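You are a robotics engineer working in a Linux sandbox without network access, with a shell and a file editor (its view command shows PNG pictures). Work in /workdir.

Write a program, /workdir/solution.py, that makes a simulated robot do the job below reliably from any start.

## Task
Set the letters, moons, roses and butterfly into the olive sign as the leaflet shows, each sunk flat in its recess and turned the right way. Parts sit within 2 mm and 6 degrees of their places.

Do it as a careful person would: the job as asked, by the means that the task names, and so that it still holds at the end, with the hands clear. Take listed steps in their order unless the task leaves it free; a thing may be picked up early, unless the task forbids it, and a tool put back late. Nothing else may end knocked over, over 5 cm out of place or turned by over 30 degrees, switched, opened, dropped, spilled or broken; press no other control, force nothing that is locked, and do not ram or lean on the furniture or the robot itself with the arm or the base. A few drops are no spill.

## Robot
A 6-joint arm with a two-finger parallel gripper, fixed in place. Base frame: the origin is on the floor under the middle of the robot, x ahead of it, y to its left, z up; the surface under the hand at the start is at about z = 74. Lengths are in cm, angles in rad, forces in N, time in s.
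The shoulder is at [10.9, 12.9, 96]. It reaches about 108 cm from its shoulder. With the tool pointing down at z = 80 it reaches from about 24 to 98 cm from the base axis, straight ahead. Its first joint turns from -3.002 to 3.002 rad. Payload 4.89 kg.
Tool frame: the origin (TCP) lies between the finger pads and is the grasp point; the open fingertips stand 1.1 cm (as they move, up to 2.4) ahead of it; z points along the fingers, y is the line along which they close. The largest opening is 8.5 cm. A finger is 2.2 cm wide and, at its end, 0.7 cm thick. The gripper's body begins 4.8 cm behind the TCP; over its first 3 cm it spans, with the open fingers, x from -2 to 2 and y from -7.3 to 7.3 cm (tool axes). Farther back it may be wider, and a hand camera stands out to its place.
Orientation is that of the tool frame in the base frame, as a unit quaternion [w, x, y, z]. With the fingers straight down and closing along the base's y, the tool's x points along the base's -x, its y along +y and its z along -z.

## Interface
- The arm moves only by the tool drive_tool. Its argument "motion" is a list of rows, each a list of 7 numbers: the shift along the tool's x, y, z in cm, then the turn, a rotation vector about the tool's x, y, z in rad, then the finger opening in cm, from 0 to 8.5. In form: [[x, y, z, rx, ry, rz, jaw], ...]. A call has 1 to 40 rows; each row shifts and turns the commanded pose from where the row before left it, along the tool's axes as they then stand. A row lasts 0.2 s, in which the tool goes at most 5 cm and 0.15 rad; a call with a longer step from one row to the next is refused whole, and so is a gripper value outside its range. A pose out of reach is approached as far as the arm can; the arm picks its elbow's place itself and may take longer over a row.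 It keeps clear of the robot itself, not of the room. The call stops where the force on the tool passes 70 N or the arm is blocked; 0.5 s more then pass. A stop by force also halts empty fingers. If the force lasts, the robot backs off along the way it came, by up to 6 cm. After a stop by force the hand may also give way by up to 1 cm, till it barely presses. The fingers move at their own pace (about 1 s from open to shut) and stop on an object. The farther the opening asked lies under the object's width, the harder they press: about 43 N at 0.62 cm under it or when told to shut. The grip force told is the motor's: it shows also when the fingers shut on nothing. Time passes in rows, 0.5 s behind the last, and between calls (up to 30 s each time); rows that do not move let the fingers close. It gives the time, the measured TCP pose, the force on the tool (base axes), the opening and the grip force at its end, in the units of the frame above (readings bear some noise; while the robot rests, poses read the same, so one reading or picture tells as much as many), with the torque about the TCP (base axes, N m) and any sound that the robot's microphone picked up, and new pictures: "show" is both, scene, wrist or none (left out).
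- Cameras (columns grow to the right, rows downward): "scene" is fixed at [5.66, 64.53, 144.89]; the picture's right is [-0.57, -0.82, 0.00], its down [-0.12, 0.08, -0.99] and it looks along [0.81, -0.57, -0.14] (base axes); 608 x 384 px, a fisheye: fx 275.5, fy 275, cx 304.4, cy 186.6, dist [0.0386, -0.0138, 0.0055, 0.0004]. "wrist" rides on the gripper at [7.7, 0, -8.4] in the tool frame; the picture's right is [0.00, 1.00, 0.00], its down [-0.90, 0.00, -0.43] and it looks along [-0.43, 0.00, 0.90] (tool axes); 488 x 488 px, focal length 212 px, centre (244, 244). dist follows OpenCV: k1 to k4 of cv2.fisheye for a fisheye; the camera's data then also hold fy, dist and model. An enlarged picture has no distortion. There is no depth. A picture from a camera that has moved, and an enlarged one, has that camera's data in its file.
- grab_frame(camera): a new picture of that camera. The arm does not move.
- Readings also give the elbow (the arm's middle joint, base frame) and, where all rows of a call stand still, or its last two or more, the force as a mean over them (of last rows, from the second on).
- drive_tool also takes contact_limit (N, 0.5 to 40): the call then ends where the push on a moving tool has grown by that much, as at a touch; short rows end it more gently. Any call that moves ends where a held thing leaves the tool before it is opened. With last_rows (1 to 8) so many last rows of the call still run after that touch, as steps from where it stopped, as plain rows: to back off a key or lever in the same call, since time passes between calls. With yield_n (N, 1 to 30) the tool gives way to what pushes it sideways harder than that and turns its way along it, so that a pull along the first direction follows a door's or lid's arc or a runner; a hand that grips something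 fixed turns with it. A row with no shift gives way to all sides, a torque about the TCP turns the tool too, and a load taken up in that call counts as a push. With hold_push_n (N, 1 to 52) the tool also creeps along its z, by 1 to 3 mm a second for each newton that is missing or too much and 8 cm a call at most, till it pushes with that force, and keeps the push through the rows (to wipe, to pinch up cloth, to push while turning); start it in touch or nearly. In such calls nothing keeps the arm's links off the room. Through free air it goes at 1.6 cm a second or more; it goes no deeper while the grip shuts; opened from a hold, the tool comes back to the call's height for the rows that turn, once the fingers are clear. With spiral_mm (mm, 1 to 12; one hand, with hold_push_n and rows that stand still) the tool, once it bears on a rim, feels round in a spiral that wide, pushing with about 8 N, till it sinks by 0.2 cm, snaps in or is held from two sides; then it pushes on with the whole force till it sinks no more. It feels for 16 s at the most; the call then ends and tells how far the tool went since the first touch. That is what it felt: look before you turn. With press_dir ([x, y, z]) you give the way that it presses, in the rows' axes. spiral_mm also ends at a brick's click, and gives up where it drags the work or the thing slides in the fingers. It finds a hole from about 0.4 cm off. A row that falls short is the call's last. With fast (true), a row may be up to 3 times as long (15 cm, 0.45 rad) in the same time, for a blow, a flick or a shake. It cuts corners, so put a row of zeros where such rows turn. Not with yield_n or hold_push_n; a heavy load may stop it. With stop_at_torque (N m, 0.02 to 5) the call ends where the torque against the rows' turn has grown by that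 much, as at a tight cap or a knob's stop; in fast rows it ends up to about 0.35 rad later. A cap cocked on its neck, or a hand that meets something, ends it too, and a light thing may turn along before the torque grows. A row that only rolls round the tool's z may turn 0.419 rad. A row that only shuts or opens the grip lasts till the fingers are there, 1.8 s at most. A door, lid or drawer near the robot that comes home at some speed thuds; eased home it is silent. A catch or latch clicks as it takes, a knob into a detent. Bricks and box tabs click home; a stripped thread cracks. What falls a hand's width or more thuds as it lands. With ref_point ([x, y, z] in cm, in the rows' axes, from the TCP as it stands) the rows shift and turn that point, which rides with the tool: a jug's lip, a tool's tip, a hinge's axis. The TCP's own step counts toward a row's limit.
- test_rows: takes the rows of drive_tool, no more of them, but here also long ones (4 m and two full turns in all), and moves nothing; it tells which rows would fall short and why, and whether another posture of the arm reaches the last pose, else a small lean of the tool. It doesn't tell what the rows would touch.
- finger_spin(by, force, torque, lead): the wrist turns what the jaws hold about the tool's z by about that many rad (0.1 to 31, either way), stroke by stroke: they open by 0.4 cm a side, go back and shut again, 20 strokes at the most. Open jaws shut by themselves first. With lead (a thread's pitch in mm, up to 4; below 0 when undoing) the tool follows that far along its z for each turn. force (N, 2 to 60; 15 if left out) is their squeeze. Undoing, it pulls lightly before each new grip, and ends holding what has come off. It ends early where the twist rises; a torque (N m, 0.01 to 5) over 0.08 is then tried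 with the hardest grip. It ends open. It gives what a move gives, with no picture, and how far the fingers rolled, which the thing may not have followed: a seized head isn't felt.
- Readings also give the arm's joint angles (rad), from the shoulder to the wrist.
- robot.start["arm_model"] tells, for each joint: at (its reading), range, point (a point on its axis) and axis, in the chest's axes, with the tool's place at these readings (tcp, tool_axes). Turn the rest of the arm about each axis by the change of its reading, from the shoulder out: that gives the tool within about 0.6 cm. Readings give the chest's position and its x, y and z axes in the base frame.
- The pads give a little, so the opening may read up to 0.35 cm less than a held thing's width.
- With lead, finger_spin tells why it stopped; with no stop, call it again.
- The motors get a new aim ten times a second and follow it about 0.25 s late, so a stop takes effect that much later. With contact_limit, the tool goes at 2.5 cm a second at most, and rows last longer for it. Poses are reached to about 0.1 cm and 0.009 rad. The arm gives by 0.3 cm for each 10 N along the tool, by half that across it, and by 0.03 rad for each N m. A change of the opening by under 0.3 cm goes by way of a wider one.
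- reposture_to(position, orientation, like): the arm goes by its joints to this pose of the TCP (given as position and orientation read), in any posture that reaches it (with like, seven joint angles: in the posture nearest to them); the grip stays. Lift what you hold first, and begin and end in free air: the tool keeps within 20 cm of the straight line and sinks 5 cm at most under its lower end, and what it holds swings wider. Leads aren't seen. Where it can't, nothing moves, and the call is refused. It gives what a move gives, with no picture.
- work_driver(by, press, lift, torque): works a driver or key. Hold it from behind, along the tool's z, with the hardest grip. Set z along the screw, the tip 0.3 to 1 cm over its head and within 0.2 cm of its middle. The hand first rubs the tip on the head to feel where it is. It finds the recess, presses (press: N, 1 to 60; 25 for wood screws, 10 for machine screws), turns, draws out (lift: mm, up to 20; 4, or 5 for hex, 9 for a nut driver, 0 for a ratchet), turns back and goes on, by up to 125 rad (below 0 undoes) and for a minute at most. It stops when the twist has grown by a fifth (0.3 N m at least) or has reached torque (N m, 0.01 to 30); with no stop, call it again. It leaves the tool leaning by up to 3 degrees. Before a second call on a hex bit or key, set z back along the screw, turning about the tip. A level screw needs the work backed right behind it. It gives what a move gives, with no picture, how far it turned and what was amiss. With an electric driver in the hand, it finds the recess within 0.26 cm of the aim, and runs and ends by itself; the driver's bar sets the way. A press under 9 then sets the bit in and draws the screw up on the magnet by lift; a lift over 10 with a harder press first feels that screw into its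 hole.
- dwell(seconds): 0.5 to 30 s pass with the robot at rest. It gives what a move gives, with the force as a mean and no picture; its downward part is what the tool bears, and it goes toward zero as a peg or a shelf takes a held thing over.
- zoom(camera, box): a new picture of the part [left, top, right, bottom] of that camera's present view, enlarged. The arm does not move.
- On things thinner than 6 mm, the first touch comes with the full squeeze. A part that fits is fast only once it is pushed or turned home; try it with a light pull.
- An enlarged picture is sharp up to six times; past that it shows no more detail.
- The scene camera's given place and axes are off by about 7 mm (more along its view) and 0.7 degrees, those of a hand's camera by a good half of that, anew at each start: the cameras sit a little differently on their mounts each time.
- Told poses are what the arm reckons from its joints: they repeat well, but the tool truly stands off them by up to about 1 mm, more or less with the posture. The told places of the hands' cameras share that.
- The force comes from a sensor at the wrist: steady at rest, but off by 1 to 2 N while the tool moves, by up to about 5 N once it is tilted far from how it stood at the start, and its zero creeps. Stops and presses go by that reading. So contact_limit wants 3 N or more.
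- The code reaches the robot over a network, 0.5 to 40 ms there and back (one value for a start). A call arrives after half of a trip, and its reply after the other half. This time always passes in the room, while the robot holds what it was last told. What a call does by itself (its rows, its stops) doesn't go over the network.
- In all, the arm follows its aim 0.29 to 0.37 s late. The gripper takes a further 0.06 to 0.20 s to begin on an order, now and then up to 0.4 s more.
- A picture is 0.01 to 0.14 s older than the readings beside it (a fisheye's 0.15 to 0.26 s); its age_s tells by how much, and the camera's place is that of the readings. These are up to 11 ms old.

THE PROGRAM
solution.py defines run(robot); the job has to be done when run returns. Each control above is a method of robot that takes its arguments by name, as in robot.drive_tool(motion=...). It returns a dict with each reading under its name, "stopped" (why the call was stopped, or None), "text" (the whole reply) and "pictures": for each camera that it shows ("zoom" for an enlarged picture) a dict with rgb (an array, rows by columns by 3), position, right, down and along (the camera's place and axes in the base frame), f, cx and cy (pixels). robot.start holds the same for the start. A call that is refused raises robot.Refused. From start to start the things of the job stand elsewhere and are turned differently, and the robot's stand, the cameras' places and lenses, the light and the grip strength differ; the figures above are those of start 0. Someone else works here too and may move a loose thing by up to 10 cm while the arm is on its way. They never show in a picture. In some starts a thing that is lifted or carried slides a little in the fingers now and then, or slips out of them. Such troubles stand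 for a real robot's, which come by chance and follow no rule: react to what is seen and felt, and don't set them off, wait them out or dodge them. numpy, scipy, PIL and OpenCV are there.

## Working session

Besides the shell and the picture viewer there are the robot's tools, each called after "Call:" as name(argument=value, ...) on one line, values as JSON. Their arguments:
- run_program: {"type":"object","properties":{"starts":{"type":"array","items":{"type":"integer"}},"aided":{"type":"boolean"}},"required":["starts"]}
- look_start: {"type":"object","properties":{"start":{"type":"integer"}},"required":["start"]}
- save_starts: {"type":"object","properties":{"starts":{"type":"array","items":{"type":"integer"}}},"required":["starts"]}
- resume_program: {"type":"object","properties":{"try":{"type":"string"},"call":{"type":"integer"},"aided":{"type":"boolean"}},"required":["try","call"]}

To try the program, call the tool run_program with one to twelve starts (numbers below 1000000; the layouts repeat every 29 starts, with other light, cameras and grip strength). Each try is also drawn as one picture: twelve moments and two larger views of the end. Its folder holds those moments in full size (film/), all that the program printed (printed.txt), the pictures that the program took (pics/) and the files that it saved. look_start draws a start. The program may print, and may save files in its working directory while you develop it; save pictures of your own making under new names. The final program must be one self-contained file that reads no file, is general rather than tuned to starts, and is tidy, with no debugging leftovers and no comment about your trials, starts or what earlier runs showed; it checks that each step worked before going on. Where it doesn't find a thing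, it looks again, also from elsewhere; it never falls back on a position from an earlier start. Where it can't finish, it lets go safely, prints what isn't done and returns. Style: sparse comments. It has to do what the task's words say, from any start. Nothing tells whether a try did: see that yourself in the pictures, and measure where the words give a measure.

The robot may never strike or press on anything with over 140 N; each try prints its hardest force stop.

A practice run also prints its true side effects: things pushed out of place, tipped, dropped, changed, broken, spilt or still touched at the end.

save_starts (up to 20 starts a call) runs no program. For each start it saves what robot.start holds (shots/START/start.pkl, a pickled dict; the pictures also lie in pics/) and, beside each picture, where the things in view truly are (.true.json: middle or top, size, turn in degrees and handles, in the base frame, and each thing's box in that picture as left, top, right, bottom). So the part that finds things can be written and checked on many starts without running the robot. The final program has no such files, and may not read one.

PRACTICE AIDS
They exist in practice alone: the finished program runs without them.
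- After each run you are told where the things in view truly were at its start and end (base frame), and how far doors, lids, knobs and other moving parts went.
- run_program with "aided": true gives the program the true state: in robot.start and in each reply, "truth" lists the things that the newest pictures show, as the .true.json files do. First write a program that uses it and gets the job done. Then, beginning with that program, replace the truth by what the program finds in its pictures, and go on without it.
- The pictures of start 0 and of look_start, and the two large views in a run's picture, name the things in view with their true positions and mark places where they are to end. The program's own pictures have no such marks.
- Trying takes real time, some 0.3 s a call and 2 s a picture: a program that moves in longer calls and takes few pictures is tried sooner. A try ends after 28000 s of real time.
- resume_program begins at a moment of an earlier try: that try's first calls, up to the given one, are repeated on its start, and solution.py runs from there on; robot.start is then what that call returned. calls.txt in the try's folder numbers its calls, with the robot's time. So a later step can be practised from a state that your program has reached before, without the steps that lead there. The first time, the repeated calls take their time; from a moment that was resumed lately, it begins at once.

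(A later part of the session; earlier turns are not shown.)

View /workdir/dev/m1.png

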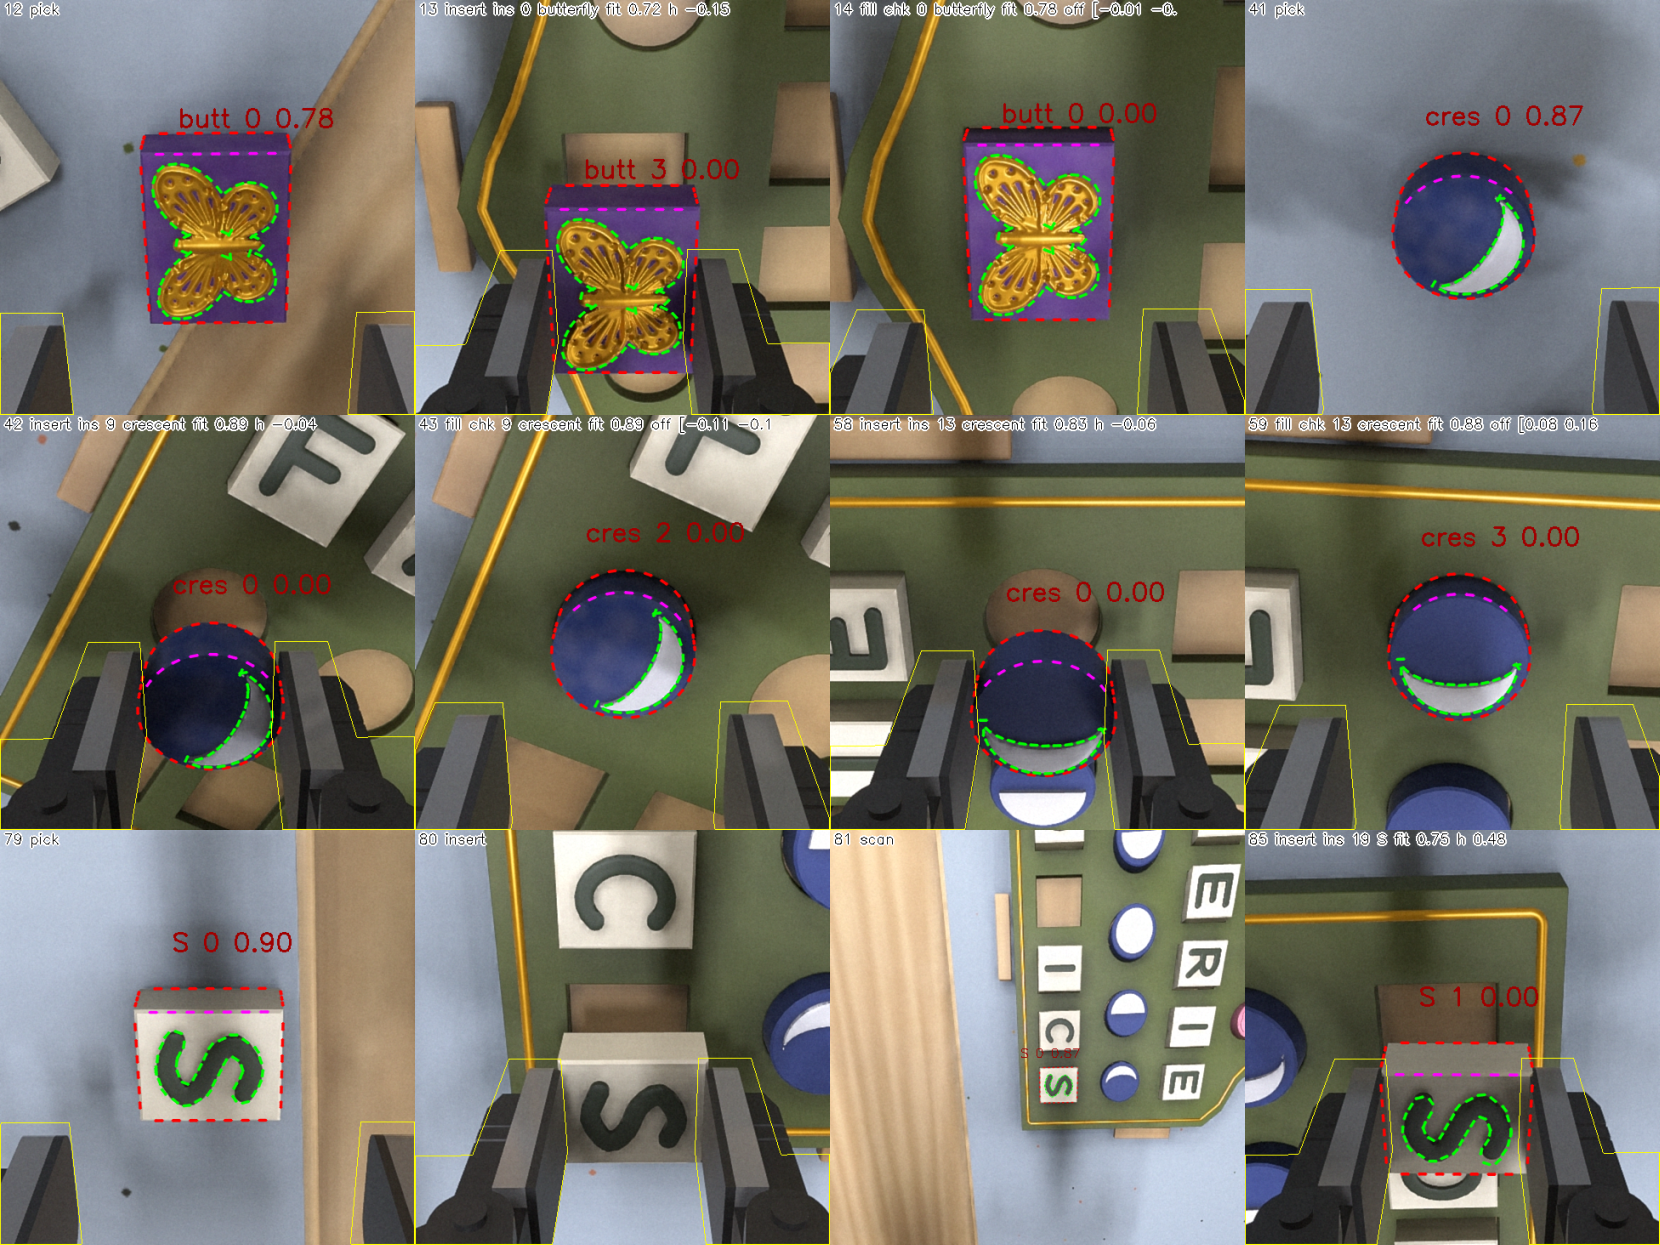

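```bash
cd /workdir; ls; wc -l dev/src/*.py; cat dev/build.sh; cat dev/dbg.py
```

```text
dev
pics
runs
shots
solution.py
start0
  133 dev/src/a_geom.py
   40 dev/src/b_bench.py
  154 dev/src/c_arm.py
   88 dev/src/d_view.py
  103 dev/src/e_shapes.py
  101 dev/src/f_sign.py
  278 dev/src/g_find.py
  152 dev/src/h_grasp.py
  104 dev/src/k_eye.py
  320 dev/src/m_job.py
 1473 total
#!/bin/bash
cd /workdir; cat dev/src/[a-z]_*.py "$@" > solution.py


import pickle, time, traceback
_LOG = dict(views=[], notes=[]); _T0 = time.time()
def note(text):
    _LOG['notes'].append(f"[{_JOB.arm.reading['t']:.0f}s v{len(_LOG['views'])}] {text}")
    if 'TROUBLE' in text: print(_LOG['notes'][-1][:170])
def log(text, view, *parts):
    note(text)
    if view is not None and hasattr(view, 'k'): _LOG['views'][view.k]['parts'] += [(p.kind, p.pose, p.fit) for p in parts]; _LOG['views'][view.k]['tag'] += ' ' + text
_zoom = Eye.zoom
def _z(self, target, radius):
    import inspect
    v = _zoom(self, target, radius); v.k = len(_LOG['views'])
    who = [f.function for f in inspect.stack(0)[1:4] if f.function != 'look'][0]
    _LOG['views'].append(dict(pose=v.pose, told=v.told, f=v.f, centre=v.centre, png=cv2.imencode('.png', v.rgb)[1], tool=v.tool, white=v.white, clear=np.packbits(v.clear > 0), target=target, tag=who, parts=[], gap=self.arm.reading['finger_gap'], placed=list(_JOB.placed)))
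    return v
Eye.zoom = _z
_examine = examine
def examine(views, *a, **k):
    p = _examine(views, *a, **k)
    if p:
        for v in views: _LOG['views'][v.k]['parts'].append((p.kind, p.pose, p.fit))
    return p
def run(robot):
    global _JOB
    _JOB = Job(robot)
    try:
        _JOB.run()
    except Exception:
        print(traceback.format_exc()[-900:])
    _LOG.update(bench=_JOB.arm.bench, corr=_JOB.eye.correction, start={k: v for k, v in robot.start.items() if k != 'pictures'})
    pickle.dump(_LOG, open('log.pkl', 'wb')); open('notes.txt', 'w').write('\n'.join(_LOG['notes']) + '\n')
    print(f"sim {_JOB.arm.reading['t']:.0f}s real {time.time() - _T0:.0f}s cpu {time.process_time():.0f}s views {len(_LOG['views'])}")
```

```bash
cd /workdir; cat dev/src/a_geom.py dev/src/b_bench.py dev/src/c_arm.py dev/src/d_view.py
```

```text
"""Sets the butterfly, roses, letters and moons into the olive sign, in the leaflet's order.

Lengths are in cm. Poses are 4 x 4 matrices in the bench frame: its origin lies on the sign's face
at the middle moon, x runs the way the text reads, y toward the leaflet and z up.
"""
import copy
from collections import Counter, namedtuple

import cv2
import numpy as np
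from scipy.spatial.transform import Rotation

TABLE, MAT, FLOOR = -2.5, -1.4, -0.4
SIGN_HEIGHT = 76.5
UP = np.array([0.0, 0.0, 1.0])
DOWN = np.diag([-1.0, 1.0, -1.0])
DEG = np.pi / 180


def unit(v):
    return v / (np.linalg.norm(v, axis=-1, keepdims=True) + 1e-12)


def rot(vector):
    vector = np.asarray(vector, float)
    return Rotation.from_rotvec(vector.reshape(-1, 3)).as_matrix().reshape(vector.shape + (3,))


def rot_z(angle):
    return rot(np.multiply.outer(angle, UP))


def rotvec(R):
    return Rotation.from_matrix(R).as_rotvec()


def pose(p=(0, 0, 0), R=np.eye(3)):
    p = np.asarray(p, float)
    T = np.zeros(np.broadcast_shapes(p.shape[:-1], R.shape[:-2]) + (4, 4))
    T[..., :3, :3], T[..., :3, 3], T[..., 3, 3] = R, p, 1
    return T


def inv(T):
    R = np.swapaxes(T[..., :3, :3], -1, -2)
    return pose(-(R @ T[..., :3, 3:])[..., 0], R)


def apply(T, points):
    return points @ np.swapaxes(T[..., :3, :3], -1, -2) + T[..., None, :3, 3]


def shifted(T, by):
    return pose(T[..., :3, 3] + by, T[..., :3, :3])


def nudged(T, step):
    """T moved by step[:3] and turned about its own origin by step[3:]."""
    return pose(T[:3, 3] + step[..., :3], rot(step[..., 3:]) @ T[:3, :3])


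def wrap(angle, period=2 * np.pi):
    return (angle + period / 2) % period - period / 2


def tilt(T):
    return np.arccos(np.clip(T[..., 2, 2], -1, 1))


def turn_onto(a, b):
    """Rotation vector of the least turn that takes direction a to direction b."""
    axis = np.cross(a, b)
    return unit(axis) * np.arctan2(np.linalg.norm(axis, axis=-1), np.sum(a * b, -1))[..., None]


def grid(*axes):
    return np.stack(np.meshgrid(*axes, indexing="ij"), -1).reshape(-1, len(axes)).astype(float)


def circle(radius, n, start=0.0):
    a = start + np.arange(n) * 2 * np.pi / n
    return radius * np.c_[np.cos(a), np.sin(a)]


def rectangle(x0, x1, y0, y1):
    return np.array([(x0, y0), (x1, y0), (x1, y1), (x0, y1)], float)


def at_height(xy, z):
    xy = np.asarray(xy, float)
    return np.concatenate([xy, np.full(xy.shape[:-1] + (1,), z)], -1)


def along_outline(corners, spacing, inset=0.0):
    """Points on a closed counter-clockwise outline, with their outward normals."""
    points, normals = [], []
    for a, b in zip(corners, np.roll(corners, -1, 0)):
        length, d = np.linalg.norm(b - a), unit(b - a)
        n = max(1, int(round(length / spacing)))
        for s in inset + (np.arange(n) + 0.5) / n * (length - 2 * inset):
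            points.append(a + s * d)
            normals.append((d[1], -d[0]))
    return np.array(points), np.array(normals)


def prism(corners, low, high):
    """A convex solid as rows [normal, offset]: normal . p + offset is negative inside."""
    points, normals = along_outline(corners, np.inf)
    sides = np.c_[at_height(normals, 0), -np.sum(points * normals, 1)]
    return np.vstack([sides, [0, 0, 1, -high], [0, 0, -1, low]])


def distance(solid, points):
    flat = points.reshape(-1, 3)
    return (solid[:, :3] @ flat.T + solid[:, 3:]).max(0).reshape(points.shape[:-1])


def least_squares(misfit, spread, scale, centre=0.0, rounds=4):
    """Robust Gauss-Newton fit; misfit maps rows of parameters to rows of residuals.

    The parameters are held near centre by a prior with the standard deviations in spread.
    """
    spread = np.asarray(spread, float)
    x = np.zeros(len(spread))
    for _ in range(rounds):
        r = misfit(x + np.vstack([0 * x, 1e-4 * np.eye(len(x))]))
        J = (r[1:] - r[0]) / 1e-4
        w = 1 / (scale ** 2 + r[0] ** 2)
        x = x - np.linalg.solve((J * w) @ J.T + np.diag(spread ** -2),
                                (J * w) @ r[0] + (x - centre) / spread ** 2)
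    return x


# ---------------------------------------------------------------- the bench

HALF_SIGN = np.array([(13.6, -8.0), (13.6, 7.6), (11.8, 9.6), (7.4, 12.1), (0.0, 14.9)])
SIGN = np.vstack([HALF_SIGN, HALF_SIGN[-2::-1] * (-1, 1)])
BASKET = np.array([(36.2, -11.5), (38.2, -13.5), (65, -13.5), (65, 10.6), (38.2, 10.6), (36.2, 8.6)])
CLOTH = rectangle(40, 62, -11, 9)
SHIRT = rectangle(36.8, 57, 14, 36)
WORKTOP = prism(rectangle(-65, 65, -41, 40), -9, 9)
MAT_OUTLINE = rectangle(-33.05, 33.05, -13.3, 18.85)


def mirrored(corners):
    return corners[::-1] * (-1, 1)


GROUND = [np.array([[0, 0, 1, -TABLE]]), prism(MAT_OUTLINE, -9, MAT), prism(SIGN, -9, 0),
          prism(rectangle(-14.9, 14.9, 0.5, 6.3), -9, -0.4), prism(rectangle(-2.7, 2.7, -9.3, 16.1), -9, -0.4)]
FURNITURE = [prism(BASKET, -9, 3.6), prism(mirrored(BASKET), -9, 3.6), prism(SHIRT, -9, 1),
             prism(CLOTH, -9, 6), prism(mirrored(CLOTH), -9, 6),
             np.vstack([prism(rectangle(-21.2, 21.2, 21, 45), -9, 24.5), [0, -0.857, 0.515, 19.1]]),
             prism(rectangle(-200, 200, 41, 99), -99, 200), prism(rectangle(67, 99, -200, 200), -99, 200),
             prism(rectangle(-200, 200, 17, 99), 52, 200)]


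def nearest(solids, points):
    return np.min([distance(s, points) for s in solids], 0) if solids else np.full(points.shape[:-1], 99.0)


def onto_ground(point, eye, height, margin=0.3):
    """Slides a point along the line of sight till it is that high over the sign, the mat or the table."""
    for level, outline in ((0, GROUND[2][:-2]), (MAT, GROUND[1][:-2]), (TABLE, None)):
        slid = eye + (point - eye) * (level + height - eye[2]) / (point[2] - eye[2])
        if outline is None or distance(outline, slid) < margin:
            return slid


def ground_level(point, margin=0.3):
    return onto_ground(point, point + 99 * UP, 0, margin)[2]


# ---------------------------------------------------------------- the arm

def fingertip(gap):
    """How far the fingertips stand ahead of the TCP."""
    return np.interp(gap, [0, 1.3, 2.6, 3.6, 4.5, 6, 8.5], [2.4, 2.42, 2.38, 2.3, 2.18, 1.89, 1.09])


def finger_points(gap):
    side = grid(np.linspace(-1.1, 1.1, 7), gap / 2 + np.array([0, 0.75]),
                fingertip(gap) - np.array([0, 0.45, 0.9, 1.4, 1.9]))
    return np.vstack([side, side * (1, -1, 1)])


def hand_balls(gap):
    """Rows [x, y, z, radius] that cover the hand behind its fingertips."""
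    h, tip = gap / 2, fingertip(gap)
    side = [(x, h + y, tip - z, r) for x in (-0.6, 0.6)
            for y, z, r in ((0.7, 2.5, 0.75), (1.0, 3.6, 1.0), (1.7, 4.8, 1.3), (2.3, 6.2, 1.4))]
    side += [(0, 3 + 0.55 * h, -6.6, 2.1), (0, 2, -6.8, 2.1), (0, 2.6, -10, 3.8), (8, 1, -9.6, 2.8)]
    side = np.array(side)
    return np.vstack([side, side * (1, -1, 1, 1), (5, 0, -12, 2.8), (0, 0, -14, 4.5), (0, 0, -18.5, 4.7)])


def tool_axes(yaw, lean):
    return rot(lean) @ rot_z(yaw) @ DOWN


class Arm:
    def __init__(self, robot):
        self.robot = robot
        self.bench = pose((0, 0, SIGN_HEIGHT))
        self.reading = robot.start
        self.aim = self.told()
        self.gap = min(8.5, robot.start["finger_gap"])
        model = robot.start["arm_model"]
        at = np.array(model["point"]) + robot.start["chest position"]
        side, fifth = np.array(model["axis"])[[1, 5]]
        centre = at[5] + fifth * (fifth @ (at[6] - at[5]))
        self.shoulder = np.array([*at[0, :2], at[1, 2]])
        self.offset = side @ (centre - at[0])
        self.span = sum(np.linalg.norm(np.cross(side, b - a)) for a, b in ((at[1], at[3]), (at[3], at[4])))
        self.wrist = np.linalg.norm(centre - at[5])
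        self.hand = np.linalg.norm(np.array(model["tcp"]) + robot.start["chest position"] - centre)
        self.roll_limit = model["range"][6][1]

    def told(self):
        w, x, y, z = self.reading["orientation"]
        return pose(self.reading["position"], Rotation.from_quat([x, y, z, w]).as_matrix())

    @property
    def tool(self):
        return inv(self.bench) @ self.told()

    @property
    def base(self):
        return apply(inv(self.bench), self.shoulder[None])[0]

    def posture(self, T):
        """Spare reach (negative: out of reach), unwound yaw and link centres for tool poses T."""
        z, base = T[..., :3, 2], self.base
        centre = T[..., :3, 3] - self.hand * z
        d = centre - base
        rho = np.maximum(np.hypot(d[..., 0], d[..., 1]), self.offset + 1e-3)
        ahead = np.arctan2(-base[1], -base[0]) if np.hypot(*base[:2]) > 20 else 0.0
        pan = ahead + wrap(np.arctan2(d[..., 1], d[..., 0]) - ahead) - np.arcsin(self.offset / rho)
        side = np.stack([-np.sin(pan), np.cos(pan), 0 * pan], -1)
        fifth = unit(np.cross(z, side))
        zero = np.cross(fifth, z)
        roll = np.arctan2(np.sum(np.cross(zero, T[..., :3, 1]) * z, -1), np.sum(zero * T[..., :3, 1], -1))
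        knuckle = centre - self.wrist * fifth
        forearm = knuckle - self.offset * side
        outward = np.sum((forearm - base) * np.cross(side, UP), -1)
        spare = np.minimum(self.span - np.linalg.norm(forearm - base, axis=-1), outward - 14)
        spare = np.minimum(spare, 20 * (self.roll_limit - np.abs(roll)))
        return spare, pan - roll, np.stack([centre, knuckle, forearm], -2)

    def room(self, T, gap, others=(), held=None):
        """Least clearance of the fingers and of the rest of the arm at tool poses T."""
        balls = hand_balls(gap)
        centres = np.concatenate([apply(T, balls[:, :3]), self.posture(T)[2]], -2)
        bulk = nearest([*GROUND, *FURNITURE, *others], centres) - np.r_[balls[:, 3], 6.2, 6.2, 6.2]
        tips = apply(T, finger_points(gap) if held is None else np.vstack([finger_points(gap), held]))
        return (nearest(GROUND, tips).min(-1), nearest([*FURNITURE, *others], tips).min(-1), bulk.min(-1))

    def line(self, a, b, step=4.6):
        """Poses from a to b that keep the last joint within its range."""
        ends = []
        for T in (a, b):
            lean = turn_onto(-UP, T[:3, 2])
            R, near = rot(-lean) @ T[:3, :3] @ DOWN, self.posture(T)[1]
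            ends.append(np.r_[T[:3, 3], near + wrap(np.arctan2(R[1, 0], R[0, 0]) - near), lean])
        d = ends[1] - ends[0]
        n = int(max(np.linalg.norm(d[:3]) / step, (abs(d[3]) + np.linalg.norm(d[4:])) / 0.14)) + 1
        s = ends[0] + np.outer(np.arange(1, n + 1) / n, d)
        return pose(s[:, :3], tool_axes(s[:, 3], s[:, 4:]))

    def path(self, stops, step=4.6):
        stops = [inv(self.bench) @ self.aim, *stops]
        return np.concatenate([self.line(a, b, step) for a, b in zip(stops, stops[1:])])

    def follow(self, path, gap=None, rest=2, **options):
        """Drives through the poses; returns why it stopped early, or None."""
        self.gap = self.gap if gap is None else float(np.clip(gap, 0, 8.5))
        path = self.bench @ np.concatenate([path, *[path[-1:]] * rest])
        for first in range(0, len(path), 40):
            piece = path[first:first + 40]
            steps = inv(np.concatenate([self.aim[None], piece[:-1]])) @ piece
            rows = np.c_[steps[:, :3, 3], rotvec(steps[:, :3, :3]), np.full(len(steps), self.gap)]
            self.reading = self.robot.drive_tool(motion=rows.round(6).tolist(), **options)
            before, self.aim = self.aim, piece[-1]
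            error = inv(self.aim) @ self.told()
            askew = np.linalg.norm(rotvec(error[:3, :3])) > 1.2 * DEG
            if self.reading["stopped"] and "contact_limit" in options and not askew:
                way = unit(self.aim[:3, 3] - before[:3, 3])
                self.aim = shifted(self.aim, way * (way @ (self.told() - self.aim)[:3, 3]))
            elif self.reading["stopped"] or askew:
                self.aim = self.told()
            elif rest and np.linalg.norm(error[:3, 3]) > 0.15 and np.linalg.norm(self.reading["force"]) < 2.5:
                self.aim = pose(self.reading["position"], self.aim[:3, :3])
            if self.reading["stopped"]:
                return self.reading["stopped"]
        return None

    def move(self, *stops, gap=None, step=4.6, **options):
        return self.follow(self.path(stops, step), gap, **options)

    def grip(self, gap):
        self.move(inv(self.bench) @ self.aim, gap=gap, rest=1)
        return self.reading["finger_gap"]

    def route(self, goal, gap, others=(), held=None, start=None):
        """Stops of a clear way to goal, or None."""
        start = inv(self.bench) @ self.aim if start is None else start

        def raised(T, height, pull):
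            p = T[:3, 3] + pull * unit(at_height(self.base[:2] - T[:2, 3], 0))
            return pose([p[0], p[1], max(p[2], height)], T[:3, :3])

        ways = [[goal]]
        for pull in (0, 8, 16):
            for height in (6, 9, 13, 20):
                ways.append([raised(start, height, pull), raised(goal, height, pull), goal])
                ways.append([raised(start, height, pull), pose((0, -8, height + 3), start[:3, :3]),
                             pose((0, -8, height + 3), goal[:3, :3]), raised(goal, height, pull), goal])
        gap = max(gap, self.gap)
        need = np.minimum(np.min(self.room(np.array([start, goal]), gap, others, held), 1) - 0.1, (1.5, 1.2, 1.2))
        spare = min(0.3, self.posture(start)[0] - 0.1)
        for stops in ways:
            T = np.concatenate([self.line(a, b, 1.2) for a, b in zip([start, *stops], stops)])
            if self.posture(T)[0].min() > spare and (np.min(self.room(T, gap, others, held), 1) > need).all():
                return stops
        return None


# ---------------------------------------------------------------- pictures

TINTS = np.array([(0.33, 1, 0.5), (0.34, 0, -1), (0.33, -1, 0.5)], np.float32)


class View:
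    """A picture of the hand's camera, placed in the bench frame."""

    def __init__(self, picture, bench, correction, white=0.0):
        axes = np.stack([picture["right"], picture["down"], picture["along"]], 1)
        self.told = pose(picture["position"], Rotation.from_matrix(axes).as_matrix())
        self.pose = inv(bench) @ self.told @ correction
        self.f = picture["f"]
        self.centre = np.array([picture["cx"], picture["cy"]]) - 0.5
        self.rgb = picture["rgb"]
        self.size = np.array(self.rgb.shape[1::-1])
        self.blur = max(0.8, self.f / 800)
        self.log = np.log(cv2.GaussianBlur(np.float32(self.rgb), (0, 0), self.blur) + 8)
        self.white = white
        self.clear = np.ones(self.rgb.shape[:2], np.float32)

    @property
    def eye(self):
        return self.pose[:3, 3]

    def project(self, points, camera=None):
        q = apply(inv(self.pose if camera is None else camera), points)
        return q[..., :2] / np.maximum(q[..., 2:], 0.1) * self.f + self.centre

    def cast(self, pixels, z):
        rays = at_height((np.asarray(pixels) - self.centre) / self.f, 1) @ self.pose[:3, :3].T
        return self.eye + rays * (z - self.eye[2]) / np.minimum(rays[..., 2:], -1e-3)

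    def scale(self, point):
        """Pixels to the cm at that point."""
        return self.f / ((point - self.eye) @ self.pose[:3, 2])

    def inside(self, pixels, border=0):
        within = ((pixels >= border) & (pixels <= self.size - 1 - border)).all(-1)
        return within & (sample(self.clear, pixels) > 0.5)

    def hide(self, points):
        cv2.fillConvexPoly(self.clear, cv2.convexHull(np.int32(np.clip(self.project(points), -5000, 5000))), 0)

    def tint(self, pixels):
        """Brightness, red over blue, and magenta over green; the mat has no tint."""
        return (sample(self.log, pixels) - self.white) @ TINTS


def sample(image, pixels):
    flat = np.clip(pixels, -9, 9999).astype(np.float32).reshape(-1, 2)
    rows = np.zeros((len(flat) // 512 + 1, 512, 2), np.float32)
    rows.reshape(-1, 2)[:len(flat)] = flat
    values = cv2.remap(image, rows, None, cv2.INTER_LINEAR, borderMode=cv2.BORDER_REPLICATE)
    return values.reshape(-1, *image.shape[2:])[:len(flat)].reshape(pixels.shape[:-1] + image.shape[2:])


def find_edges(view, points, tangents, reach, strength):
    """Searches across edges whose inside lies to the left of their tangents, seen from the camera.

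    strength rates every step of a profile of pixels that runs outward. Returns the edges' pixels,
    their normals and their strengths.
    """
    at = view.project(points)
    along = unit(view.project(points + 0.01 * tangents) - at)
    normals = np.c_[-along[:, 1], along[:, 0]]
    half = max(3, int(np.ceil(reach * view.scale(points.mean(0)))))
    steps = np.arange(-half - 4, half + 5)
    pixels = at[:, None] + steps[:, None] * normals[:, None]
    rating = strength(pixels) * view.inside(pixels, 2)
    best = (rating * np.exp(-0.5 * (steps / half) ** 2))[:, 4:-4].argmax(1) + 4
    rows = np.arange(len(best))
    a, b, c = (rating[rows, best + k] for k in (-1, 0, 1))
    offset = steps[best] + np.clip(0.5 * (a - c) / np.minimum(a - 2 * b + c, -1e-6), -1, 1)
    return at + offset[:, None] * normals, normals, b


def in_sight(view, points, blockers):
    if not (len(blockers) and len(points)):
        return np.ones(len(points), bool)
    rays = points[:, None] + unit(view.eye - points)[:, None] * np.arange(0, 9, 0.25)[:, None]
    return nearest(list(blockers), rays).min(1) > 0.1


def fall(profiles, span=1):
    return np.roll(profiles, span, 1) - np.roll(profiles, -span, 1)
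```

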